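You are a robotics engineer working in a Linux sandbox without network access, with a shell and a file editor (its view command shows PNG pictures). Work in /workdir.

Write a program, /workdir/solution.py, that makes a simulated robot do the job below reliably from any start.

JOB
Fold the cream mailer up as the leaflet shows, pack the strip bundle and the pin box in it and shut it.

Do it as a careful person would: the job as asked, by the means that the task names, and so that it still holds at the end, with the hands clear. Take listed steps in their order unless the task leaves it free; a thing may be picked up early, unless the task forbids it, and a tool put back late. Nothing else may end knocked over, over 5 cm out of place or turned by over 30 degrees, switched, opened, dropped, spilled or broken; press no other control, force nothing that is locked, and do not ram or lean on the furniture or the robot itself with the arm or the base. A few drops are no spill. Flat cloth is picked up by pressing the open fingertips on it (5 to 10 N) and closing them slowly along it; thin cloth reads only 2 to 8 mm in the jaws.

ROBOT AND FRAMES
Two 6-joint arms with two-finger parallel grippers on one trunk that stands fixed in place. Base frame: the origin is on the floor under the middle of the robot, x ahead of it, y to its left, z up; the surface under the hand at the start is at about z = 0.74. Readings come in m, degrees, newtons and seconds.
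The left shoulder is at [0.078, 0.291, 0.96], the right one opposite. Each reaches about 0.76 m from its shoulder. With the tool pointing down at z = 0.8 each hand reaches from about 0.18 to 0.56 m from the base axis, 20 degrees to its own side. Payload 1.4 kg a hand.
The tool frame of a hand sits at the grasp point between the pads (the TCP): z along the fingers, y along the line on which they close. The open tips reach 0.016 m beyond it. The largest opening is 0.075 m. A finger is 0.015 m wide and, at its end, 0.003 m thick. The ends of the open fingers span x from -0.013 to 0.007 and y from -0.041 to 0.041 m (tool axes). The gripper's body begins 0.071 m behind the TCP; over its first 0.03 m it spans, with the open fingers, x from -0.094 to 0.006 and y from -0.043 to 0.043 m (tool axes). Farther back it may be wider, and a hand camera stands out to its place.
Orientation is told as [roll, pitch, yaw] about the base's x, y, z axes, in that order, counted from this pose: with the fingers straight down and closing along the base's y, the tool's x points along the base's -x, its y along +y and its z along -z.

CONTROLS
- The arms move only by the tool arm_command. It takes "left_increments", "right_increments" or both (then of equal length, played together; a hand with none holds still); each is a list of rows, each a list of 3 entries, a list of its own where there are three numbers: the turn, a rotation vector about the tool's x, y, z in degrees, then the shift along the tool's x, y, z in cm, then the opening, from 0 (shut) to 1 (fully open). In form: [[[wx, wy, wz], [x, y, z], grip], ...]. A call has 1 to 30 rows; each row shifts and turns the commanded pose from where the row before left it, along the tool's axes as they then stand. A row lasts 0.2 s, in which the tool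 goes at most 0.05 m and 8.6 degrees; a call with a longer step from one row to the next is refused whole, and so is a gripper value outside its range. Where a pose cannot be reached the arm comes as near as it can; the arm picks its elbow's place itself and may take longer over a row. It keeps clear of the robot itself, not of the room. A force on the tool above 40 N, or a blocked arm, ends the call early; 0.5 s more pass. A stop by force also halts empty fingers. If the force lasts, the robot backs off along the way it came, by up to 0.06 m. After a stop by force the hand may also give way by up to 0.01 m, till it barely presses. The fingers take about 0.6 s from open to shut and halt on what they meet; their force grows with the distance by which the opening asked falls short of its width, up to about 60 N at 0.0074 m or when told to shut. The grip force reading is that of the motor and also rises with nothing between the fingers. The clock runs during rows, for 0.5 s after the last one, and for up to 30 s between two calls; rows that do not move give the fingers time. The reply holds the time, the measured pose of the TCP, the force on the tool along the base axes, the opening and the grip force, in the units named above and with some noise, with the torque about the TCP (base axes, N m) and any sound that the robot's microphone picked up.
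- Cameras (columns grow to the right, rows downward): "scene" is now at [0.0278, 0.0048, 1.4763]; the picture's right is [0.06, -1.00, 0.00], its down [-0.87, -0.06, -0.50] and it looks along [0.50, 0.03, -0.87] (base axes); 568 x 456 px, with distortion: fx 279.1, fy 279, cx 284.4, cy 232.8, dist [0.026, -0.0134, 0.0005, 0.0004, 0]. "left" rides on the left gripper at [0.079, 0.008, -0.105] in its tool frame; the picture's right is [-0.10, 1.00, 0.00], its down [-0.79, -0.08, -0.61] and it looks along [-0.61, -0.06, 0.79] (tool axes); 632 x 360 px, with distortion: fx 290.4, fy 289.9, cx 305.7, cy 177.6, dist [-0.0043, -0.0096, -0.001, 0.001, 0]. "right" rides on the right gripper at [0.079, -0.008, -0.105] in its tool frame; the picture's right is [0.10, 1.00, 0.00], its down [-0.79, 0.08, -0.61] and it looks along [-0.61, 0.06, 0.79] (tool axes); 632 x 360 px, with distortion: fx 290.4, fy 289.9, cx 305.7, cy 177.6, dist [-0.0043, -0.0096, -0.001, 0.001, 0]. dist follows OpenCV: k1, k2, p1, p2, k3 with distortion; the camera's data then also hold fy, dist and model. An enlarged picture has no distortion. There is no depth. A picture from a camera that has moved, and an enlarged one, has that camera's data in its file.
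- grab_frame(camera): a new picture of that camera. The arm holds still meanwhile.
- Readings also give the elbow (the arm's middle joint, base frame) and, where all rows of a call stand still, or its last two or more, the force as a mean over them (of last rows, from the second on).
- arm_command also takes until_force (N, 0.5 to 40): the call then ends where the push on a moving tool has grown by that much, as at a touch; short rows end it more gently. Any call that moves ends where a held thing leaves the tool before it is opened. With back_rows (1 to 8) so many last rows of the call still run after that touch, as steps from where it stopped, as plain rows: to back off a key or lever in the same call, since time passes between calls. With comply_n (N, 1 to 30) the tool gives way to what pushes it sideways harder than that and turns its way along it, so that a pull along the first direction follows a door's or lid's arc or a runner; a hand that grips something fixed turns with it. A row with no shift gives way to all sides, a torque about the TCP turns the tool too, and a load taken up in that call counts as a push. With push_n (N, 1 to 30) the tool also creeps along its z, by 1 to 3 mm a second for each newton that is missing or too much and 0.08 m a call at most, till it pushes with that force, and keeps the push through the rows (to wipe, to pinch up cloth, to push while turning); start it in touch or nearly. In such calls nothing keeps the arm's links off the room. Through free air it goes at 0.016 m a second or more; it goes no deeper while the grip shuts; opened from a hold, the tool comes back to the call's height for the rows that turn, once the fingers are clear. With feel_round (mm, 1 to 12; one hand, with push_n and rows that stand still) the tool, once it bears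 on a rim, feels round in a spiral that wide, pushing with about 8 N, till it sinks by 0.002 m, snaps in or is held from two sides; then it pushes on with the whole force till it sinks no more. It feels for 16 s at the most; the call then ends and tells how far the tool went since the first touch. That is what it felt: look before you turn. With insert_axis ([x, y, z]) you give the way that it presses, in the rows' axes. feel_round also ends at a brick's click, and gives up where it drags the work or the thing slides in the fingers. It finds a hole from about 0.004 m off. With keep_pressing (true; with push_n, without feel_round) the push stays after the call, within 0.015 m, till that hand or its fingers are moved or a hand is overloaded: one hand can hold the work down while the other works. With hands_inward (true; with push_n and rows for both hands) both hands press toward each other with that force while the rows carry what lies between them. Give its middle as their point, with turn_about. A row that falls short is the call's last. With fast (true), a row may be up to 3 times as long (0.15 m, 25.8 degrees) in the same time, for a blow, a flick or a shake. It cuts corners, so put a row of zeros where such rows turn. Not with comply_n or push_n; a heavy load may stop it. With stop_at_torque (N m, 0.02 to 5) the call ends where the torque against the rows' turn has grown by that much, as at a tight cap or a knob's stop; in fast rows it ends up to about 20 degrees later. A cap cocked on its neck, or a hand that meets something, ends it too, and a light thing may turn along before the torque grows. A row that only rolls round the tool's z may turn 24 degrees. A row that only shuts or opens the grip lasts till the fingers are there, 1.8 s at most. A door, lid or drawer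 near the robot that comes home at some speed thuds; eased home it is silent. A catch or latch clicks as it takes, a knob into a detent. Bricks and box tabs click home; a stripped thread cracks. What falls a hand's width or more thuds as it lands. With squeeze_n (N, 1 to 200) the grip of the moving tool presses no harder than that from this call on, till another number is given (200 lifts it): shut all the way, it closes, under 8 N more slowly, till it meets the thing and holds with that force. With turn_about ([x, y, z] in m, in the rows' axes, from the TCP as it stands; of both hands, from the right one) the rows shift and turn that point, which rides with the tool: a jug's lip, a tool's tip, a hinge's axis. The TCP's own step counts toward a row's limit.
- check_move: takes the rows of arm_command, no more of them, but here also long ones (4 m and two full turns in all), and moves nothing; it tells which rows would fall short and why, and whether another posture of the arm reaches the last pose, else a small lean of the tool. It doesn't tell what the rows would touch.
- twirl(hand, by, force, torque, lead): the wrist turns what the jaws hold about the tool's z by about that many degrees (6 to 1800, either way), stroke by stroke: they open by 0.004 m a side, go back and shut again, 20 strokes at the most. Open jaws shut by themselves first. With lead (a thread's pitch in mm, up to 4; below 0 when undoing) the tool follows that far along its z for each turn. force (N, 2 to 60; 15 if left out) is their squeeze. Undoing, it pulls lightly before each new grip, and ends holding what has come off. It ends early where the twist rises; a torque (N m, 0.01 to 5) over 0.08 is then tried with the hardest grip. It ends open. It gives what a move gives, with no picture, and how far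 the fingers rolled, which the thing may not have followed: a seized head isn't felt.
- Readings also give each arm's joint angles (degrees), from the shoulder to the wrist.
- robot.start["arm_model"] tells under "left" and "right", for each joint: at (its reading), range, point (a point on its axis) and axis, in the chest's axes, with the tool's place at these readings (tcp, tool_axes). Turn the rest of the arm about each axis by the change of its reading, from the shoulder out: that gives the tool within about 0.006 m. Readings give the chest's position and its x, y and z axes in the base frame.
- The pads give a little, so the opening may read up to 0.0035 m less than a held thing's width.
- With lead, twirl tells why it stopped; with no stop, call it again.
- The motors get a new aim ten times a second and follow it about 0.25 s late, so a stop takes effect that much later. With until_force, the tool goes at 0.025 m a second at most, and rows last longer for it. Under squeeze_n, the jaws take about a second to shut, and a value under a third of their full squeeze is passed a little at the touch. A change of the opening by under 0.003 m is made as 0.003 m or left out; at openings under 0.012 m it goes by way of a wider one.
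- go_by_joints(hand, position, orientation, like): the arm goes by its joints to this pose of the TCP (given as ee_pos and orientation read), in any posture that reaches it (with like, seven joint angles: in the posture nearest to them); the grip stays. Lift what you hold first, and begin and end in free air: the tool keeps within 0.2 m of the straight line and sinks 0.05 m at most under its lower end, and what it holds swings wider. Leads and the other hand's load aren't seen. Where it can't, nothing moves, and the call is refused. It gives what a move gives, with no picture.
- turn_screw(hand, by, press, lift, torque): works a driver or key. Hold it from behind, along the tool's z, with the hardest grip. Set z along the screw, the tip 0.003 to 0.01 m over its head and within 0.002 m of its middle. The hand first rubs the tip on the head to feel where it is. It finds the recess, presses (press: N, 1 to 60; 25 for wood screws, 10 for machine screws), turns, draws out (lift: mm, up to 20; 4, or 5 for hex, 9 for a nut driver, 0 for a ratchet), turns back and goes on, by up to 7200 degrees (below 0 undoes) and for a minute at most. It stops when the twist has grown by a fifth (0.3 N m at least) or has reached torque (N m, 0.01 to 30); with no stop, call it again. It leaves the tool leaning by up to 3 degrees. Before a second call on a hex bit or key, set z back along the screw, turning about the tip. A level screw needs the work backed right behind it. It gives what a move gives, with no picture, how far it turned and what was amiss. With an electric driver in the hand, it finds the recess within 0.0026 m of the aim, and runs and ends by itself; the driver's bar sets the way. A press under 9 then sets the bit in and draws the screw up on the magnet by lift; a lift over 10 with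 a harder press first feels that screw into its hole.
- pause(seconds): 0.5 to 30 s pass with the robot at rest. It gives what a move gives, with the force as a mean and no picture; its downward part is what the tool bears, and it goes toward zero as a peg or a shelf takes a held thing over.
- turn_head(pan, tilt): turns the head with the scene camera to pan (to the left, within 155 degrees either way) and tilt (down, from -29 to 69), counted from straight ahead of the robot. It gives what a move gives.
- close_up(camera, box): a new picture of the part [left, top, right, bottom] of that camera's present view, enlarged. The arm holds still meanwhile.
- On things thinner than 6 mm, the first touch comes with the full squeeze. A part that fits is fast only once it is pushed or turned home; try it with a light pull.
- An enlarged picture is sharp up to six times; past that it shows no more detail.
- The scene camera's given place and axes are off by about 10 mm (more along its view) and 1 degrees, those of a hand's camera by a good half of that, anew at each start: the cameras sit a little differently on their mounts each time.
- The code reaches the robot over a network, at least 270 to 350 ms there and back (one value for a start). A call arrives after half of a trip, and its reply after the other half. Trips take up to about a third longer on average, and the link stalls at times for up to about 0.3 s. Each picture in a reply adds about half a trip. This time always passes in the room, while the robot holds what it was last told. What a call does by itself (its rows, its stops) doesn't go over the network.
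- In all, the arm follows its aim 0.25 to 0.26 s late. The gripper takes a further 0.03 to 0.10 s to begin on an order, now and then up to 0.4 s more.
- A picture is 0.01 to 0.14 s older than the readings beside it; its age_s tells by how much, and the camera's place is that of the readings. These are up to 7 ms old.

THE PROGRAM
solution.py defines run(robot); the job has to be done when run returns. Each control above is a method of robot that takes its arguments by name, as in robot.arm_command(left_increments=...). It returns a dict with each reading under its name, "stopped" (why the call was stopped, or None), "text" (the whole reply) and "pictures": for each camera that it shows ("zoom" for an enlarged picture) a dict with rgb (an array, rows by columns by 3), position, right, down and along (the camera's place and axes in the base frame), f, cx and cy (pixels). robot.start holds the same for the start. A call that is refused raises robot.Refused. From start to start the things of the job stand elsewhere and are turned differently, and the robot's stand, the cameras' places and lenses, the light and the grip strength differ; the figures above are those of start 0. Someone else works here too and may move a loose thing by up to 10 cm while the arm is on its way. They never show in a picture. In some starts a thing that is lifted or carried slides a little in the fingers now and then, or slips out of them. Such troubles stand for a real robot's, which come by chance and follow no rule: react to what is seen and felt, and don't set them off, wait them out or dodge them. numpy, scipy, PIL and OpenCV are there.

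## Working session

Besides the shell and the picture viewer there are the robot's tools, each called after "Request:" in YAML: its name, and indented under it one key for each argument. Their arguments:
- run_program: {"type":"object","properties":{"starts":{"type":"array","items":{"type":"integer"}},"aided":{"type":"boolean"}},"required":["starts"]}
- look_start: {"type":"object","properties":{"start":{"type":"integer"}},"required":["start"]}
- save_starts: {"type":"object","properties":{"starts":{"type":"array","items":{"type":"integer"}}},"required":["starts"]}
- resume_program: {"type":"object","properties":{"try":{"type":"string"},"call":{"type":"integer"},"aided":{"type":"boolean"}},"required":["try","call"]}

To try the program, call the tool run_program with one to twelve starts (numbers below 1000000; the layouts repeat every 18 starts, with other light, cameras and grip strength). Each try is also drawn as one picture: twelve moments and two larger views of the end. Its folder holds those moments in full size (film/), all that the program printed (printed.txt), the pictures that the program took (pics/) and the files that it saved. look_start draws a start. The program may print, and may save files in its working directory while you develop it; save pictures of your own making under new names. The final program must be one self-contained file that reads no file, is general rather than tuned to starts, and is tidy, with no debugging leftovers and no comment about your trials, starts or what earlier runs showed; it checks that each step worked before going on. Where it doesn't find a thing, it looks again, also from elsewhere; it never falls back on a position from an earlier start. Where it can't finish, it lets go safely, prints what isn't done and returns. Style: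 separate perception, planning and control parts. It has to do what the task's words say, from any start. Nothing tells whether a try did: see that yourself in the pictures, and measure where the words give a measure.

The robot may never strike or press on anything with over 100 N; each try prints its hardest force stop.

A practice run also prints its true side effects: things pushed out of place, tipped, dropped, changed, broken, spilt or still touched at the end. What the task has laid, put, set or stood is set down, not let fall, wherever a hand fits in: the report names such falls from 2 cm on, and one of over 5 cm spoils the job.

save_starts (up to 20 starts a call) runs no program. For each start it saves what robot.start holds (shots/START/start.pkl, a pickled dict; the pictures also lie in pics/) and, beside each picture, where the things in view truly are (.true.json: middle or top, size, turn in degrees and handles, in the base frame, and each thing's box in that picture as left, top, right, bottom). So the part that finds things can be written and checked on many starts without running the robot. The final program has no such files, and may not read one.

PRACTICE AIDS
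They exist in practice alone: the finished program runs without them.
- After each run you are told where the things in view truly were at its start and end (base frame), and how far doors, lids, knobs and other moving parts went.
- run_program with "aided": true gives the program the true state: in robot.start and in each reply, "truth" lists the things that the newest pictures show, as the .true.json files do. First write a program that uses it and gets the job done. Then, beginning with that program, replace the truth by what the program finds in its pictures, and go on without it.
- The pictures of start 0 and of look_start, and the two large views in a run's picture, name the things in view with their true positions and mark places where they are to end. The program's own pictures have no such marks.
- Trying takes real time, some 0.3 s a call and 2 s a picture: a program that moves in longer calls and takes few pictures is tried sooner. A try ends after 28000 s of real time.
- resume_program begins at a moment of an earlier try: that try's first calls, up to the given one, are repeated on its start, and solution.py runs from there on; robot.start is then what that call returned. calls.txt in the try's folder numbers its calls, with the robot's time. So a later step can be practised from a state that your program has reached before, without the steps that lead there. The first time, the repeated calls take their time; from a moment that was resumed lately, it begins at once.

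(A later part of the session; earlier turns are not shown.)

```bash
cd /workdir; cat src/d_plan.py src/d_steps.py src/e_arm.py
```

```text
# ================================================================ planning: stops and free ways
OPEN = 0.075
TABLE = 0.74
PLATFORM = (0.17, 0.86)     # the robot's own platform reaches so far ahead and so high

# One stop on a hand's way: tool pose, opening, and the force it is to exert at a point of the tool.
Stop = namedtuple('Stop', 'T width push at', defaults=(np.zeros(3), TIP))


def line(a, b, step=0.02, degrees=6.0, least=1):
    """The stops from one stop (left out) to another."""
    count = math.ceil(max(least, np.linalg.norm(b.T[:3, 3] - a.T[:3, 3]) / step, angle_between(a.T, b.T) / degrees))
    shares = np.arange(1, count + 1) / count
    return [Stop(between(a.T, b.T, s), a.width + s * (b.width - a.width), a.push + s * (b.push - a.push), b.at) for s in shares]


def through(stops, step=0.02, degrees=6.0):
    """The stops along straight lines through some stops, the first left out."""
    return [stop for a, b in zip(stops, stops[1:]) for stop in line(a, b, step, degrees)]


def moved(stop, by):
    return stop._replace(T=shifted(stop.T, by), push=np.zeros(3))


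def backed(stop, distance):
    """The stop drawn back along the fingers."""
    return moved(stop, -stop.T[:3, 2] * distance)


def placed(T, stops):
    """Stops given in a frame, in the base frame."""
    return [Stop(T @ stop.T, stop.width, T[:3, :3] @ stop.push, stop.at) for stop in stops]


def tool_axes(along, camera):
    """The tool's turn with the fingers along one direction and the camera's side toward another."""
    z = unit(along)
    x = unit(camera - z * (camera @ z))
    return np.c_[x, np.cross(z, x), z]


def tool_at(R, place, point=TIP):
    """The tool pose that puts a point of the tool at a place."""
    return pose(R, place - R @ point)


def hand_balls(width):
    """The gripper as balls (x, y, z, radius) in the tool frame."""
    half = width / 2 / MM
    rings = [(13, (-6, 3), 1.5, 4), (3, (-14, -6, 2), 2.5, 5), (-10, (-24, -12, 0), 4, 7), (-27, (-36, -19, -2), 8, 10),
             (-48, (-68, -47, -26, -6), 12, 14)]
    balls = [(x, side * (half + y), z, r) for z, xs, y, r in rings for x in xs for side in (1, -1)]
    balls += [(x, y * max(33, half + 10), -77, 19) for x in (-81, -56, -32, -7) for y in (-1, -0.33, 0.33, 1)]
    balls += [(-44, 0, z, 38) for z in (-115, -145, -175)] + [(85, 0, -115, 23), (52, 0, -123, 14), (22, 0, -123, 14)]
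    return np.array(balls) * MM


class Room:
    """What an arm has to keep clear of: points on things, the other arm's balls, the table and the platform."""

    def __init__(self, points, other):
        self.tree, self.other = cKDTree(points), other

    def gaps(self, arm, postures, width):
        balls = arm.balls(postures, width)
        centres, radii = balls[..., :3], balls[..., 3]
        free = np.minimum(self.tree.query(centres, distance_upper_bound=0.12)[0] - HALF, centres[..., 2] - TABLE)
        apart = (cdist(centres.reshape(-1, 3), self.other[:, :3]) - self.other[:, 3]).min(1).reshape(radii.shape)
        above = np.maximum(centres[..., 0] - PLATFORM[0], centres[..., 2] - PLATFORM[1])
        above[:, -4:] = 1
        return (np.minimum(np.minimum(free, apart - 0.005), above) - radii).min(1)

    def route(self, arm, goal, width):
        """Postures that lead to a goal posture with nothing touched on the way."""
        rng = np.random.default_rng(0)
        ends = [arm.wanted, goal]
        need = min(0.015, self.gaps(arm, np.array(ends), width).min() - 0.003)
        poses = []
        for T in arm.pose_at(np.array(ends)):
            upright = tool_axes(-Z, (arm.base - T[:3, 3]) * [1, 1, 0])
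            poses += [shifted(T, Z * h - T[:3, 2] * back) for h, back in ((0.04, 0), (0.1, 0), (0.18, 0), (0, 0.05), (0.06, 0.08))]
            poses += [pose(R, np.r_[T[:2, 3], z]) for R in (upright, between(T, pose(upright, Z), 0.5)[:3, :3]) for z in (0.93, 1.03)]
            poses += [twist(rng.normal(size=6) * spread(20, 60), T[:3, 3]) @ shifted(T, 0.1 * Z) for _ in range(15)]
        postures, spare = arm.solve(np.array(poses))
        postures = postures[spare > 3]
        nodes = np.vstack([ends, postures[self.gaps(arm, postures, width) > 0.015]]) if len(postures) else np.array(ends)
        tips = arm.pose_at(nodes)[:, :3, 3]
        steps = np.maximum(cdist(tips, tips) / 0.012, cdist(nodes, nodes, 'chebyshev') / 2.5)
        cost, clear = steps + 6, set()
        while True:
            lengths, before = shortest_path(cost, indices=0, return_predecessors=True)
            if np.isinf(lengths[1]):
                raise Trouble(f'no free way for the {arm.side} arm')
            way = [1]
            while way[0]:
                way.insert(0, before[way[0]])
            for a, b in set(zip(way, way[1:])) - clear:
                shares = np.linspace(0, 1, int(steps[a, b]) + 3)[:, None]
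                near_end = np.minimum(np.where(a == 0, shares, 9), np.where(b == 1, 1 - shares, 9))[:, 0] * steps[a, b]
                if np.all(self.gaps(arm, nodes[a] + shares * (nodes[b] - nodes[a]), width) > np.minimum(0.015, need + 0.002 * near_end)):
                    clear.add((a, b))
                else:
                    cost[a, b] = np.inf
            if set(zip(way, way[1:])) <= clear:
                return nodes[way[1:]]


# ================================================================ planning: the folds, in the mailer's frame
FRONT_CREASE, BACK_CREASE = mm(0, -56.5), mm(0, 56.5)


def fingertip(side, width):
    """The tip of one finger (side: +1 or -1 along the tool's y)."""
    return TIP + Y * side * (width / 2 + 0.001)


# Where a flat wall is pinched: the side of the floor it is on, x along its crease (mm), and how far its edge lies from the crease.
WALL_PINCHES = {'front': (-1, -35, 0.0585), 'back': (1, -109, 0.056)}


def wall_pinch(wall, tilt, width, force, asked):
    """One fingertip bears on the board just inside a wall's crease; the other stands beyond the wall's edge."""
    side, x, _ = WALL_PINCHES[wall]
    at = fingertip(-side, width)
    T = tool_at(turn(side * X, tilt) @ tool_axes(-Z, -X), mm(x, side * 50.5, 1.5), at)
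    return Stop(T, asked, -(0.2 * side * Y + Z) * force, at)


def front_fork(front, width=0.0, push=np.zeros(3)):
    """The jaws astride the front wall, which stands at an angle."""
    grip = tool_at(turn(Z, -24) @ tool_axes(Y, -X), mm(-50, -80))
    return Stop(swung(-X, front, FRONT_CREASE) @ grip, width, push)


def lid_fork(back, width=0.0, push=np.zeros(3), steeper=0.0, out=0.0):
    """The jaws astride the lid's left corner, with lid and back wall in line; or drawn out past its edge by some way."""
    R = turn(Z, 22) @ tool_axes(-Y, -X)
    grip = tool_at(turn(X, steeper) @ R, mm(-68, 205) + level(145) * out)
    return Stop(swung(X, back, BACK_CREASE) @ grip, width, push)


def mirrored(stops, side):
    """Stops laid out for the mailer's right side (+1), for either side."""
    flip, swap = np.diag([side, 1, 1, 1.0]), np.diag([1, side, 1, 1.0])
    return [Stop(flip @ stop.T @ swap, stop.width, stop.push * [side, 1, 1], stop.at * [1, side, 1]) for stop in stops]


def from_side(tilt, lean, spin=0):
    """The tool's turn when it comes from the right (tilt) and from the front (lean); spin takes its camera from the front to the right."""
    return turn(Y, tilt) @ turn(X, lean) @ turn(Z, spin) @ tool_axes(-Z, -Y)


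def surface(parts, step=0.002):
    """Points along all lines between the corners of convex parts."""
    return np.vstack([np.linspace(a, b, 2 + int(np.linalg.norm(b - a) / step)) for part in parts
                      for i, a in enumerate(part) for b in part[:i]])


FINGERS = surface([hand_parts(0.0)[k] for k in (0, 1, 4, 5)])


def bearing_on(box, panel, R, x, y, gap=0.0):
    """The shut hand, turned so, with its tip behind a point (mm) of a panel and just touching the panel's outer face."""
    F = box.frames()[panel]
    T = tool_at(R, carried(F, mm(x, y)))
    points = carried(inverse(F) @ T, FINGERS)
    depth = points[in_polygon(points[:, :2], SHAPE.outline[panel]), 2].max()
    return Stop(shifted(T, -F[:3, 2] * (depth + HALF + gap)), 0.0)


# For each ear: where it is pushed (mm on the blank), and the tool's tilt, lean and spin with the ear at 0, 100 and 156 degrees.
EARS = {'ear_b': ((128, 73), (40, 18, -40), (42, 27, -33), (45, 37, -35)),
        'ear_f': ((128, -80), (31, 3, 20), (51, 20, -20), (43, 1, -46))}


def ear_sweep(ear, wall, start, end):
    """The right front or back ear pushed round from one angle to another, with the way to it and off it."""
    box, (point, *turns) = Mailer(np.eye(4), {PANELS[ear + '+'][0]: wall}), EARS[ear]

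    def stop(angle, gap=0.0):
        R = from_side(*(np.interp(angle, (0, 100, 156), values) for values in zip(*turns)))
        now = box.with_angles({ear + '+': angle})
        push = now.frames()[ear + '+'][:3, 2] * np.interp(angle - start, (0, 20, 150), (0, 1, 1.4))
        return bearing_on(now, ear + '+', R, *point, gap)._replace(push=push * (end > start))

    return [backed(stop(start, 0.012), 0.04), stop(start, 0.012)], [stop(a) for a in np.linspace(start, end, 2 + int(abs(end - start) / 7))]


def wing_push(back, gap=0.0):
    """The shut hand behind the right wing, to push the lid and the back wall upright."""
    return bearing_on(Mailer(np.eye(4), {'back': back}), 'wing+', from_side(85, 3, 25), 108, 160, gap)


# A side wall's way up and over: the leading fingertip's x, y and z (mm), the tool's tilt, the opening (mm), and the push along x and z (N).
SHOVEL = [(258, -62, 63, 45, 0, 0, 0), (205, -28, 10, 45, 0, 0, 0)]
SIDE_UP = [(196, -24, 30, 48, 0, -0.3, 1), (182, -18, 52, 52, 0, -0.7, 1.3), (164, -12, 74, 52, 0, -1, 1.2), (142, -12, 90, 50, 0, -1.3, 0.8),
           (120, -12, 99, 50, 0, -1.5, 0.4), (99, -12, 102, 50, 8, -1.5, 0)]
SIDE_OVER = [(80, -12, 99, 50, 28, -2, -0.5), (66, -12, 91, 48, 48, -2, -1.7), (56, -12, 80, 38, 53, -1.5, -2.7), (51, -12, 66, 26, 52, -0.5, -3.3),
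             (50, -12, 52, 18, 50, 0.5, -3.5), (54, -12, 38, 11, 45, 0.5, -3.5), (63, -12, 26, 4, 35, 0, -3), (76, -12, 20, 0, 21, 0, -3)]


def side_stop(x, y, z, tilt, opening, push_x, push_z):
    width = opening * MM
    return Stop(tool_at(from_side(tilt, 25), mm(x, y, z), TIP + Y * width / 2), width, np.array([push_x, 0, push_z]))


def side_pinch(width=0.0, push=np.zeros(3), height=20):
    """The jaws astride the right double wall."""
    return Stop(tool_at(from_side(0, 25), mm(90, -12, height)), width, push)


# ================================================================ control

JOINTS = [0, 1, 3, 4, 5, 6]                                # the readings that belong to real joints
GAIN = np.array([80.0, 80, 80, 10, 10, 10])                # N m per radian of lag
FRICTION = np.array([0.4, 0.85, 0.55, 0.65, 0.55, 0.5])    # degrees by which a joint trails its command
PLAY = np.array([0.155, 0, 0, 0, 0, 0])                    # degrees by which a link trails its motor


class Chain:
    """An arm's joints as the robot describes them."""

    def __init__(self, model, chest):
        self.zero = np.array(model['at'])[JOINTS]
        self.limits = np.array(model['range'])[JOINTS]
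        self.points = np.array(model['point'])[JOINTS] + chest
        self.axes = np.array([unit(model['axis'][j]) for j in JOINTS])
        U, _, V = np.linalg.svd(np.array(model['tool_axes']).T)
        self.tool = pose(U @ V, np.array(model['tcp']) + chest)
        tool, points, axes = self.place(np.array([0, 0, 90, 90, 90, 0.0]))
        wrist = np.r_[points[5, :2], points[4, 2]]
        forearm = points[3] - points[2]
        self.root = np.r_[points[0, :2], points[1, 2]]
        self.wrist = carried(inverse(tool), wrist)
        self.links = [points[1, 0] - points[0, 0], points[2, 2] - points[1, 2], np.linalg.norm(forearm), points[3, 2] - wrist[2]]
        self.crank = math.atan2(forearm[2], forearm[0])
        self.sense = np.sign([axes[0, 2], 1, 1, 1, axes[4, 0], axes[5, 2]])

    def place(self, q):
        """For one posture or an array of them: the tool pose, a point on each joint's axis, and the axes."""
        T, points, axes = np.broadcast_to(np.eye(4), q.shape[:-1] + (4, 4)), [], []
        for k, (point, axis) in enumerate(zip(self.points, self.axes)):
            points.append(T[..., :3, :3] @ point + T[..., :3, 3])
            axes.append(T[..., :3, :3] @ axis)
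            T = T @ swung(axis, q[..., k] - self.zero[k], point)
        return T @ self.tool, np.stack(points, -2), np.stack(axes, -2)

    def solve(self, T, offset):
        """Readings for tool poses (one or an array), and the degrees to spare: below 0 out of reach."""
        R = T[..., :3, :3]
        wrist = T[..., :3, 3] + R @ self.wrist - self.root
        yaw = np.arctan2(wrist[..., 1], wrist[..., 0])
        out = np.stack([np.cos(yaw), np.sin(yaw), 0 * yaw], -1)
        along, aside = np.sum(R[..., 2] * out, -1), np.sum(R[..., 2] * np.cross(Z, out), -1)
        pitch = np.arctan2(along, -R[..., 2, 2])
        normal = out * np.cos(pitch)[..., None] + Z * np.sin(pitch)[..., None]
        roll = np.arctan2(np.sum(R[..., 1] * normal, -1), -np.sum(R[..., 0] * normal, -1))
        r = np.hypot(wrist[..., 0], wrist[..., 1]) - self.links[0] - self.links[3] * np.sin(pitch)
        h = wrist[..., 2] + self.links[3] * np.cos(pitch)
        upper, fore, d = self.links[1], self.links[2], np.hypot(r, h)
        cosine = (d * d - upper ** 2 - fore ** 2) / (2 * upper * fore)
        bend = np.arccos(np.clip(cosine, -1, 1))
        shoulder = np.arctan2(r, h) - np.arctan2(fore * np.sin(bend), upper + fore * np.cos(bend))
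        elbow = bend + self.crank
        q = np.degrees(np.stack([yaw, shoulder, elbow, -pitch - shoulder - elbow, np.arcsin(np.clip(aside, -1, 1)), -roll], -1))
        q = q * self.sense + [0, 0, 0, 180, 90, 0] - offset
        spare = np.minimum(q - self.limits[:, 0], self.limits[:, 1] - q).min(-1)
        return q, np.minimum(spare, (upper + fore - d) / MM - 4)


class Link:
    """The robot, with its latest readings."""

    def __init__(self, robot):
        self.robot, self.reading = robot, robot.start

    def call(self, name, **arguments):
        reply = getattr(self.robot, name)(**arguments)
        if 'left_ee_pos' in reply:
            self.reading = reply
        return reply

    def drive(self, orders, **options):
        """Plays commanded postures and openings ({arm: (postures, openings)}, of equal length) in as few calls as may be."""
        goals = {arm: arm.chain.place(np.clip(postures, *arm.chain.limits.T))[0] for arm, (postures, _) in orders.items()}
        done, total = 0, len(next(iter(goals.values())))
        while done < total:
            rows, sources = {arm: [] for arm in orders}, []
            for i in range(done, total):
                count = math.ceil(max(max(1, np.linalg.norm(goal[i, :3, 3] - arm.aim[:3, 3]) / 0.048,
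                                          angle_between(arm.aim, goal[i]) / 8.3) for arm, goal in goals.items()))
                if len(sources) + count > 30:
                    break
                sources += [i] * count
                for arm, goal in goals.items():
                    arm.width = float(np.clip(orders[arm][1][i], 0, OPEN))
                    for T in [between(arm.aim, goal[i], (k + 1) / count) for k in range(count)]:
                        D, arm.aim = inverse(arm.aim) @ T, T
                        rows[arm].append([np.degrees(turn_vector(D[:3, :3])).tolist(), (100 * D[:3, 3]).tolist(), arm.width / OPEN])
            reply = self.call('arm_command', **{f'{arm.side}_increments': rows[arm] for arm in orders}, **options)
            stopped, done = reply['stopped'] or '', sources[-1] + 1
            if 'left the tool' in stopped:
                row = re.search(r'row (\d+)', stopped)
                done = sources[int(row.group(1)) - 1] if row else done - 1
                for arm in orders:
                    arm.aim, arm.adrift = arm.chain.place(arm.read('joint angles')[JOINTS])[0], True
            elif stopped or any('out of reach' in key for key in reply):
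                for arm in orders:
                    arm.take_up()
                    arm.adrift = True
                raise Trouble(f'the arm was stopped: {stopped or "out of reach"}')


class Arm:
    """One arm, moved in true coordinates: the errors of its readings, its friction and its give are allowed for."""

    def __init__(self, link, side):
        self.link, self.side = link, side
        start = link.reading
        self.chain = Chain(start['arm_model'][side], np.array(start['chest position']))
        self.base = self.chain.points[0] * [1, 1, 0]
        self.offset, self.stand, self.lead = np.zeros(6), np.eye(4), np.zeros(6)
        self.mount = inverse(self.pose()) @ View(start['pictures'][side]).told
        self.width = float(self.read('width'))
        self.adrift = False
        self.take_up()

    def read(self, name):
        return np.array(self.link.reading[f'{self.side}_{name}'])

    def angles(self):
        return self.read('joint angles')[JOINTS] - PLAY * np.clip(self.lead / FRICTION, -1, 1)

    def pose_at(self, q):
        return self.stand @ self.chain.place(q + self.offset)[0]

    def pose(self):
        return self.pose_at(self.angles())

    def take_up(self):
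        """Takes the present posture for what is wanted and commanded."""
        self.lead = np.zeros(6)
        self.wanted = self.angles()
        self.aim = self.chain.place(self.wanted)[0]
        self.last = Stop(self.pose(), self.width)

    def regain(self):
        """After a stop the commanded pose is known only roughly; in free air it is set outright."""
        roll, pitch, yaw = Rotation.from_matrix(self.aim[:3, :3] * [-1, 1, -1]).as_euler('xyz', degrees=True)
        self.link.call('go_by_joints', hand=self.side, position=self.aim[:3, 3].tolist(), orientation=[roll, pitch, yaw],
                       like=self.read('joint angles').tolist())
        self.adrift = False

    def solve(self, T):
        """The readings at which the tool truly has these poses, and the degrees to spare."""
        return self.chain.solve(inverse(self.stand) @ T, self.offset)

    def give(self, q, push, at):
        """How far each joint has to be commanded past its place for the tool to exert a force."""
        T, points, axes = self.chain.place(q + self.offset)
        return np.degrees(np.cross(axes, carried(T, at) - points) @ push / GAIN)

    def balls(self, postures, width):
        """The hand and the arm in some postures as balls (x, y, z, radius); the hand's come first."""
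        T, points, _ = self.chain.place(np.atleast_2d(postures) + self.offset)
        hand = hand_balls(width)
        limbs = [points[:, a] + s * (points[:, b] - points[:, a]) for a, b, count in ((4, 3, 2), (3, 2, 6), (2, 1, 4))
                 for s in np.arange(count) / count]
        centres = np.concatenate([hand[:, :3] @ T[:, :3, :3].transpose(0, 2, 1) + T[:, None, :3, 3], np.stack(limbs, 1)], 1)
        radii = np.r_[hand[:, 3], np.full(len(limbs), 0.045)]
        return np.dstack([carried(self.stand, centres), np.tile(radii, (len(T), 1))])

    def commands(self, postures, extras=0):
        """What to command for a run of postures: each is led by the joints' friction."""
        commands = []
        for q in postures:
            self.lead = np.clip(self.lead + 4 * (q - self.wanted), -FRICTION, FRICTION)
            self.wanted = q
            commands.append(q + self.lead)
        return np.array(commands) + extras

    def orders(self, stops):
        """The commands and openings for some stops."""
        postures, spare = self.solve(np.array([stop.T for stop in stops]))
        if spare.min() < 0:
            raise Trouble(f'the {self.side} arm does not reach')
        gives = np.array([self.give(q, stop.push, stop.at) for q, stop in zip(postures, stops)])
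        self.last = stops[-1]
        return self.commands(postures, gives), [stop.width for stop in stops]

    def follow(self, stops, **options):
        """Runs through stops, one to a row."""
        self.link.drive({self: self.orders(stops)}, **options)

    def swing(self, postures, width):
        """Goes through postures by the joints."""
        way = [self.wanted]
        for q in postures:
            a, far = way[-1], np.linalg.norm(self.pose_at(q)[:3, 3] - self.pose_at(way[-1])[:3, 3])
            count = math.ceil(max(1, far / 0.036, np.abs(q - a).max() / 7))
            way += [a + s * (q - a) for s in np.r_[np.arange(1, count), count - 0.3, count] / count]
        self.last = Stop(self.pose_at(way[-1]), width)
        self.link.drive({self: (self.commands(way[1:]), [width] * len(way[1:]))})

    def settle(self, within=1.0 * MM):
        """Nudges the joints that friction has left short, till the fingertips are where they are wanted."""
        for _ in range(4):
            miss = untwist(self.pose_at(self.wanted), self.pose(), carried(self.pose(), TIP))
            if np.linalg.norm(miss[3:]) < within and np.linalg.norm(miss[:3]) < 15 * within:
                break
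            short = self.wanted - self.angles()
            same_way = short * self.lead > 0
            nudged = np.where(same_way, self.lead + short, np.sign(short) * FRICTION * 0.9)
            self.lead = np.where(np.abs(short) > 0.12, nudged, self.lead)
            self.link.drive({self: ([self.wanted + self.lead], [self.width])})

    def calibrate(self, sightings):
        """Fits the joints' offsets and the arm's stand to pairs of readings and true camera poses."""
        def apply(x):
            self.offset, self.stand = 3 * x[:6], twist(x[6:] * spread((0.3, 0.3, 1), (12, 6, 4)), self.base + Z)

        def misfit(x):
            apply(x)
            misses = [untwist(T, self.pose_at(q) @ self.mount, carried(self.pose_at(q), TIP)) for q, T in sightings]
            return np.r_[(np.array(misses) / spread(0.25, 0.8)).ravel(), x]

        apply(least_squares(misfit, np.zeros(12), loss='soft_l1', f_scale=3).x)

    def look(self):
        """A picture from the hand's camera, placed by the calibration, with the hand itself masked."""
        view = View(self.link.call('grab_frame', camera=self.side)['pictures'][self.side])
        view.q = self.angles()
        tool = self.pose()
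        view.T = tool @ self.mount
        for part in hand_parts(float(self.read('width')))[:9]:
            view.hide(carried(tool, part))
        return view
```

```bash
cd /workdir; cat src/f_job.py dev/dev.py; for e in e19 e22 e23; do echo "### $e"; cat dev/$e.py; done
```

```text
# ================================================================ the job

# Where a hand looks from for its calibration: tilt aside, tilt outward, roll (degrees), distance (m).
CALIBRATION_LOOKS = [(0, 10, 0, 0.25), (35, 10, 70, 0.23), (30, 30, -60, 0.22), (-35, 10, -80, 0.23), (-30, 30, 60, 0.22), (0, 35, 0, 0.2)]


class Job:
    def __init__(self, robot):
        self.link = Link(robot)
        self.left, self.right = Arm(self.link, 'left'), Arm(self.link, 'right')
        self.box = None
        self.things = {}

    # ------------------------------------------------------------ moving and looking

    def other(self, arm):
        return self.right if arm is self.left else self.left

    def picture(self, arm):
        """A hand camera's picture, with the other arm masked."""
        view, other = arm.look(), self.other(arm)
        view.hide_balls(other.balls(other.angles(), other.width)[0])
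        return view

    def hold(self, seconds):
        self.link.call('pause', seconds=seconds)

    def room(self, arm):
        other = self.other(arm)
        return Room(np.vstack([self.box.cloud(), *self.things.values()]), other.balls(other.wanted, other.width)[0])

    def go(self, arm, stop):
        """Takes a hand to a stop (base frame) by a free way."""
        q, spare = arm.solve(stop.T)
        if spare < 0:
            raise Trouble(f'the {arm.side} arm does not reach')
        way = self.room(arm).route(arm, q, max(stop.width, arm.width))
        arm.swing(way, stop.width)
        if arm.adrift:
            arm.regain()

    def approach(self, arm, stop):
        """Takes a hand to a stop given in the mailer's frame."""
        self.go(arm, placed(self.box.T, [stop])[0])

    def play(self, arm, stops, **options):
        """Runs through stops given in the mailer's frame; a single one is gone to in a straight line."""
        stops = placed(self.box.T, stops)
        arm.follow(line(arm.last, stops[0], 0.008, 4) + stops[1:], **options)

    def together(self, ways):
        """Takes both hands through their stops ({arm: stops}, equally many, in the base frame) in step."""
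        rows = {arm: [] for arm in ways}
        for legs in zip(*[zip([arm.last] + stops, stops) for arm, stops in ways.items()]):
            count = max(len(line(a, b, 0.012, 4)) for a, b in legs)
            for arm, (a, b) in zip(ways, legs):
                rows[arm] += line(a, b, least=count)
        self.link.drive({arm: arm.orders(stops) for arm, stops in rows.items()})

    def look(self, arm, ranges=None, doubt=(1, 3)):
        """Brings the mailer's place, and the creases with a range of angles given, up to date from a hand's camera."""
        views, ranges = [self.picture(arm)], ranges or {}
        box_spread = spread((0.2, 0.2, doubt[0]), (doubt[1], doubt[1], 1))
        rough = fit_mailer(self.box, views, box_spread, {name: (high - low) / 2 for name, (low, high) in ranges.items()})
        self.box = fit_mailer(search_folds(rough, views, ranges), views, box_spread, dict.fromkeys(ranges, 2), (4, 3, 2, 2))
        return views[0]

    def calibrate(self, arm, target):
        """Learns an arm's errors from its camera's pictures of the mailer."""
        rng, sightings = np.random.default_rng(1), []
        out = unit((target - arm.base) * [1, 1, 0])
        across = np.cross(Z, out)
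        for aside, outward, roll, distance in CALIBRATION_LOOKS:
            room = self.room(arm)
            for share, farther in ((1, 0), (0.8, 0), (1, 0.05), (0.6, 0), (0.8, 0.1), (0.4, 0.05), (0.6, 0.15)):
                R = turn(out, aside * share) @ turn(across, -outward * share - 100 * farther) @ turn(Z, roll * share) @ tool_axes(-Z, -out)
                T = tool_at(R, target - R @ arm.mount[:3, 2] * (distance + farther), arm.mount[:3, 3])
                T[2, 3] = max(T[2, 3], TABLE + 0.08)
                q, spare = arm.solve(T)
                if spare > 6 and room.gaps(arm, q, OPEN)[0] > 0.03:
                    break
            else:
                continue
            self.go(arm, Stop(T, OPEN))
            if not sightings:
                picture = self.link.call('grab_frame', camera=arm.side)['pictures'][arm.side]
                mount = fit_mount(View(picture), arm.mount, float(arm.read('width')))
                arm.mount = arm.mount if mount is None else mount
            view = self.picture(arm)
            told, rough = view.T.copy(), len(sightings) < 2
            view.spread = spread(4, 15) if rough else spread(1.5, 6)
            for attempt in range(8):
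                view.T = twist(rng.normal(size=6) * spread(2.5, 4) * (attempt > 0), told[:3, 3]) @ told
                fit = fit_mailer(self.box, [view], np.full(6, 1e-6), {}, (40, 30, 20, 14, 10, 6, 4, 3, 2, 2)[0 if rough else 2:])
                matched, sought = fit.support[0]
                if matched > max(30, 0.7 * sought):
                    sightings.append((view.q, view.T))
                    arm.calibrate(sightings)
                    break
        if len(sightings) < 3:
            raise Trouble(f'the {arm.side} camera does not make out the mailer')

    # ------------------------------------------------------------ front and back walls

    def raise_wall(self, wall, enough):
        """Pinches a wall between its edge and the floor and swings it up, till it stays up far enough."""
        arm, span = self.left, WALL_PINCHES[wall][2] + 0.005
        wide = span + (0.008 if wall == 'front' else 0.0055)
        for _ in range(7):
            self.approach(arm, moved(wall_pinch(wall, -3 if wall == 'front' else max(-3, self.box.angles[wall] - 10), wide, 0, wide), Z * 0.055))
            self.look(arm, {wall: (0, 70)})
            rest = self.box.angles[wall]
            if rest > enough:
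                return
            start = -3 if wall == 'front' else max(-3, rest - 10)
            top, width = min(58, 88 - rest + start), span * math.cos(math.radians(rest - start))
            pinch = lambda tilt, force, opening, asked=None: wall_pinch(wall, tilt, opening, force, asked or opening)
            self.play(arm, [moved(pinch(start, 0, wide), Z * h) for h in (0.045, 0.035, 0.025, 0.017, 0.01, 0.005)] + [pinch(start, force, wide) for force in (0, 7, 14, 20, 20)])
            self.play(arm, [pinch(start, 20, w, width - 0.012) for w in np.linspace(wide - 0.002, width, 5)], squeeze_n=14)
            self.play(arm, [pinch(tilt, 20, width, width - 0.012) for tilt in np.linspace(start, top, 20)])
            self.hold(3)
            self.box.angles[wall] = rest = springs_back_to(top + rest - start)
            end = -3 if wall == 'front' else rest - 10
            back = [pinch(top + s * (end - top), 15, width + s * (wide - width)) for s in np.linspace(0, 1, 9)]
            self.play(arm, back + through([moved(back[-1], Z * 0.002), backed(back[-1], 0.05)]), squeeze_n=200)
        raise Trouble(f'the {wall} wall does not come up')

    def take_lid(self):
        """Grips the raised lid."""
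        arm, rest = self.left, self.box.angles['back']
        start = max(rest, 48)
        astride = lambda out: moved(lid_fork(rest, 0.055, steeper=start - rest, out=out), -Z * 0.0004 * (start - rest))
        self.approach(arm, astride(0.055))
        self.look(arm, {'back': (rest - 8, rest + 8)})
        rest = self.box.angles['back']
        self.play(arm, through([astride(0.055), astride(0)], 0.012))
        self.play(arm, through([astride(0), lid_fork(start)], 0.008) + [lid_fork(start)] * 3)
        self.box.angles['back'] = start

    def take_front(self, arm):
        """Grips the raised front wall and stands it upright."""
        self.approach(arm, backed(front_fork(self.box.angles['front'], 0.03), 0.07))
        self.look(arm, {'front': (35, 95)})
        rest = self.box.angles['front']
        self.play(arm, through([backed(front_fork(rest, 0.03), 0.06), front_fork(rest, 0.03)], 0.01) + [front_fork(rest, w) for w in (0.02, 0.01, 0, 0, 0)])
        self.play(arm, [front_fork(angle, push=-4 * Z) for angle in np.linspace(rest, 90, 8)])
        self.box.angles['front'] = 90

    def carry(self, arm, T):
        """Slides the mailer, which a hand holds, to a new place."""
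        held = inverse(self.box.T) @ arm.last.T
        count = math.ceil(max(2, np.linalg.norm(T[:3, 3] - self.box.T[:3, 3]) / 0.012, angle_between(T, self.box.T) / 4))
        arm.follow([Stop(between(self.box.T, T, s) @ held, arm.width) for s in np.linspace(0, 1, count + 1)])
        self.box.T = T.copy()

    def leave_front(self, arm, rest):
        self.play(arm, [front_fork(angle) for angle in np.linspace(90, rest, 6)] + [front_fork(rest, w) for w in (0.01, 0.02, 0.03, 0.03)]
                  + line(front_fork(rest, 0.03), backed(front_fork(rest, 0.03), 0.06)))
        self.box.angles['front'] = rest


    # ------------------------------------------------------------ ears and side walls

    def press(self, arm, force):
        """The hand that holds the mailer presses it on the table."""
        arm.follow(line(arm.last, arm.last._replace(push=-force * Z), least=3))

    def fold_ear(self, side, ear):
        """Pushes an ear well past square, till it stays nearly square."""
        arm, name, top = self.right if side > 0 else self.left, ear + '+-'[side < 0], 158
        wall = PANELS[name][0]
        sweep = lambda start, end: [mirrored(stops, side) for stops in ear_sweep(ear, self.box.angles[wall], start, end)]
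        self.approach(arm, sweep(self.box.angles[name], top)[0][0])
        for _ in range(3):
            self.look(arm, {name: (-30, 115), wall: (self.box.angles[wall] - 8, self.box.angles[wall] + 5)})
            if self.box.angles[name] > 82:
                return
            way, stops = sweep(self.box.angles[name], top)
            self.play(arm, through(way, 0.012) + stops)
            self.hold(5)
            self.box.angles[name] = rest = springs_back_to(top - 6)
            self.play(arm, sweep(top, rest - 10)[1] + through(sweep(rest - 10, top)[0][::-1], 0.012))
            top += 8
        raise Trouble(f'the ear {name} does not stay in')

    def stand_back(self):
        """Pushes the back wall upright again."""
        rest = self.box.angles['back']
        way = [backed(wing_push(rest, 0.012), 0.04), wing_push(rest, 0.012)]
        self.approach(self.right, way[0])
        self.play(self.right, through(way) + [wing_push(back) for back in np.linspace(rest, 95, 10)] + [wing_push(95)] * 3
                  + through([wing_push(95), wing_push(80), backed(wing_push(80), 0.05)], 0.01))
        self.box.angles['back'] = 86
# ---- development helpers
import pickle, os, glob, sys, types, builtins, traceback
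class _Mod(types.ModuleType):
    def __getattr__(self, k):
        try: return globals()[k]
        except KeyError: raise AttributeError(k)
def _hook():
    sys.modules['<run_path>'] = _Mod('<run_path>')
if __name__ == '<run_path>':
    def print(*a, **k):
        with open('log.txt', 'a') as f: builtins.print(*a, file=f, **k)
else: _hook()
def dump(x, name): _hook(); pickle.dump(x, open(name, 'wb'))
np.set_printoptions(precision=2, suppress=True, linewidth=200)
TRUE = {'front': 'front wall', 'back': 'back wall', 'lid': 'lid', 'tuck': 'tuck flap'}
for _t, _w in (('+', 'right'), ('-', 'left')):
    TRUE.update({'ear_f' + _t: _w + ' front ear', 'ear_b' + _t: _w + ' back ear', 'outer' + _t: _w + ' outer wall', 'top' + _t: _w + ' wall top', 'inner' + _t: _w + ' inner wall', 'wing' + _t: _w + ' lid wing'})
def things(reply): return {t['name'].replace('cream mailer ', ''): t for t in reply.get('truth', [])}
def true_angles(reply):
    t = things(reply); return {k: t[n]['now'] for k, n in TRUE.items() if n in t}
def true_pose(reply):
    m = things(reply)['cream mailer']; return pose(turn(Z, m['yaw']), np.r_[m['centre'][:2], 0.7415])
def overlay(mailer, view, scale=1):
    im = cv2.resize(view.rgb, None, fx=scale, fy=scale, interpolation=cv2.INTER_CUBIC).copy()
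    im[cv2.resize(view.hidden.astype(np.uint8), None, fx=scale, fy=scale) > 0, 2] = 90
    P, uv, n, owner = edge_points(mailer, view)[:4]
    if len(P):
        offset, ok = find_edges(view, view.light, uv, n, 2)
        for p, good in zip((uv + 0.5) * scale - 0.5, ok & (np.abs(offset) < 1.2)):
            cv2.circle(im, tuple(np.rint(p * 8).astype(int)), 10, (0, 200, 0) if good else (255, 0, 0), -1, cv2.LINE_AA, 3)
    return im
_call = Link.call
def _logged(self, name, **kw):
    r = _call(self, name, **kw); self.n = getattr(self, 'n', 0) + 1
    if 'truth' in r: self.truth = r
    for l in r['text'].split('\n'):
        k = l.split(':')[0]
        if name in ('arm_command', 'pause', 'go_by_joints') and not any(k.endswith(e) for e in ('time_s', 'ee_pos', 'orientation', 'wrist_force', 'mean force', 'torque', 'width', 'gripper_force', 'joint angles', 'elbow', 'z of', 'chest position', 'chest axes', 'tilt', 'pressing with')): print('   #', self.n, l[:250])
    return r
Link.call = _logged
def ang(link, *names):
    a = true_angles(link.truth); m = things(link.truth).get('cream mailer')
    return ' '.join(f'{k}={v:.0f}' for k, v in a.items() if (k in names if names else abs(v) > 0.7)) + (f" | {m['centre']} {m['yaw']} t{m['tilt']}" if m else '')
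def show(arm, tag=''):
    d = untwist(arm.pose(), arm.pose_at(arm.wanted), carried(arm.pose(), TIP))
    print(f'{arm.link.n:3d} {tag:10s} miss', (d[3:] * 1000).round(1), np.degrees(d[:3]).round(1), 'F', arm.read('wrist_force'), 'w', arm.read('width'), 'g', arm.read('gripper_force'), ang(arm.link))
def zoom(link, scene, p, half=60):
    u, v = scene.project(np.asarray(p))
    return link.call('close_up', camera='scene', box=[int(max(0, u - half)), int(max(0, v - half * 0.8)), int(u + half), int(v + half * 0.8)])
def _key(r): return '/workdir/states/%.1f_%s.pkl' % (r['time_s'], '_'.join('%.4f' % x for x in list(r['left_ee_pos']) + list(r['right_ee_pos'])))
def save(job, tag):
    link = job.link; link.call('pause', seconds=0.5); robot = link.robot; link.robot = None
    dump(job, _key(link.reading)); link.robot = robot
    print(f'== checkpoint {tag}: call {link.n}')
def load(robot):
    if not robot.start['time_s']: return None
    want = np.r_[robot.start['time_s'] * 0.003, robot.start['left_ee_pos'], robot.start['right_ee_pos']]
    far = lambda f: np.linalg.norm(np.array(os.path.basename(f)[:-4].split('_'), float) * [0.003, 1, 1, 1, 1, 1, 1] - want)
    name = min(glob.glob('/workdir/states/*.pkl'), key=far); print('resumed from', name, round(far(name), 4))
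    _hook(); job = pickle.load(open(name, 'rb')); job.link.robot = robot; job.link.reading = robot.start; job.link.n = 0
    return job
P = mm
VERBOSE = [True]
_play = Job.play
def _shown(self, arm, stops, **kw):
    _play(self, arm, stops, **kw)
    if VERBOSE[0]: show(arm, arm.side[0] + str(sys._getframe(1).f_lineno))
Job.play = _shown
_look = Job.look
def _looked(self, arm, free=None, *a, **k):
    m = self.box; v = _look(self, arm, free, *a, **k); r = self.box; t = true_angles(self.link.truth) if hasattr(self.link, 'truth') else {}
    print(f'    look {arm.side[0]}', r.support, (untwist(r.T, m.T, m.T[:3, 3]) / spread(1, 1))[2:], ' '.join(f'{n}={r.angles[n]:.0f}({t.get(n, np.nan):.0f})' for n in free or {}))
    cv2.imwrite(f'look_{self.link.n:03d}.png', overlay(r, v)[..., ::-1]); return v
Job.look = _looked
def cheat(job):
    """perception stub from the truth"""
    r = job.link.reading; job.box = Mailer(true_pose(r)); t = things(r)
    job.scene = View(r['pictures']['scene'])
    c = (np.array(t['strip bundle']['centre']) + t['pin box']['centre']) / 2
    g = fill(np.array([(-.1, -.1), (.1, -.1), (.1, .1), (-.1, .1)]), .015)
    job.things['tray'] = np.c_[g + c[:2], np.full(len(g), .765)]
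    job.things['leaflet'] = np.array([(.70, y, z) for y in np.arange(-.15, .45, .02) for z in np.arange(.74, 1.05, .02)])
def snap(job, p=None, half=90): zoom(job.link, job.scene, job.box.at(0, 0, 40) if p is None else p, half)

def fix(job):
    """dev: take the mailer's state from the truth"""
    t = job.link.truth; z = job.box.T[2, 3]; job.box.T = true_pose(t); job.box.T[2, 3] = z; job.box.angles.update(true_angles(t))
def spot(job, x, y, yaw): return pose(turn(Z, yaw), [x, y, job.box.T[2, 3]])
### e19
def run(robot):
    job=load(robot); L,R,link=job.left,job.right,job.link
    L.adrift=R.adrift=False; VERBOSE[0]=False
    try:
        job.raise_wall('front',44); job.take_front(L); job.carry(L,spot(job,.465,.19,-11)); job.leave_front(L,55)
        job.raise_wall('back',22); save(job,'raised'); job.take_lid(); save(job,'lid'); VERBOSE[0]=True
        def bent(a):
            s=lid_fork(a,push=-Z*np.interp(a,(80,120,135,155),(2.5,4,4.5,7)))
            crease=Mailer(np.eye(4),{'back':a}).at(-68,np.interp(a,(125,150),(205,140)),0,'back')
            return s._replace(at=carried(inverse(s.T),crease))
        last=job.box.angles['back']
        for a in (100,130,140,146,152,156):
            job.play(L,[bent(x) for x in np.linspace(last,a,max(4,int((a-last)/3.5)))]); last=a; job.hold(1); show(L,'held')
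        job.hold(6); show(L,'held'); snap(job)
        job.play(L, [lid_fork(back, push=-2*Z) for back in np.linspace(150, 90, 16)] + [lid_fork(90, w) for w in (0.01, 0.03, 0.055, 0.055)])
        job.play(L, through([lid_fork(90, 0.055), lid_fork(90, 0.055, out=0.06)], 0.012)); job.box.angles['back']=88
        job.hold(2); show(L,'rest'); save(job,'back')
    except Trouble as e:
        print('TROUBLE', e); traceback.print_exc(file=open('log.txt','a')); snap(job)
### e22
def up(self, arm, tag='',side=1):
    show(arm,'seen'+tag); snap(self, self.box.at(90*side,0,40), 60)
def run(robot):
    job=load(robot); L,R,link=job.left,job.right,job.link; VERBOSE[0]=False
    side=1; arm=R; holder=L
    course=lambda rows: mirrored([side_stop(*row) for row in rows], side)
    B=lambda stops: placed(job.box.T,stops)
    tip=lambda a,f=90: Stop(swung(-Y,a,mm(-93,0,0))@front_fork(f).T,0.0)
    try:
        job.stand_back(); show(R)
        job.approach(arm, course(SHOVEL)[0])
        job.play(holder,[front_fork(90)]*2+[tip(a) for a in (2,4,6,8)]); up(job,arm)
        job.play(arm, through(course(SHOVEL), 0.01))
        job.together({arm:B(course(SIDE_UP[:2])), holder:B([tip(6), tip(0)])}); up(job,arm)
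        job.press(holder,8)
        job.play(arm, through(course(SIDE_UP[1:]), 0.008, 4)); up(job,arm)
        save(job,'up')
        rows = SIDE_UP[-1:] + SIDE_OVER
        for k in range(0, len(rows) - 1, 2):
            job.play(arm, through(course(rows[k:k + 3]), 0.008, 4)); up(job,arm)
        job.play(arm, mirrored([side_pinch(w,-3*Z) for w in (0.015, 0.008, 0, 0, 0)], side)); up(job,arm)
        save(job,'rolled')
    except Trouble as e:
        print('TROUBLE', e); up(job,arm)
### e23
def run(robot):
    job=load(robot); L,R,link=job.left,job.right,job.link; VERBOSE[0]=True
    try:
        job.play(R,[side_pinch(0,-f*Z) for f in (3,6,9,12,12)])
        job.play(R,[side_pinch(0,-12*Z)]*5,squeeze_n=20)
        job.play(R,[side_pinch(0,-12*Z)]*5,squeeze_n=10)
        job.play(R,[side_pinch(0,-12*Z)]*5,squeeze_n=5)
        job.play(R,[side_pinch(0,-3*Z)]*3,squeeze_n=200)
        job.play(R,[side_pinch(w,-0*Z) for w in (.012,.02,.03,.03)])
        job.play(R,line(side_pinch(.03),backed(side_pinch(.03),.08))); snap(job,job.box.at(90,0,40), 50)
    except Trouble as e:
        print('TROUBLE', e)
```

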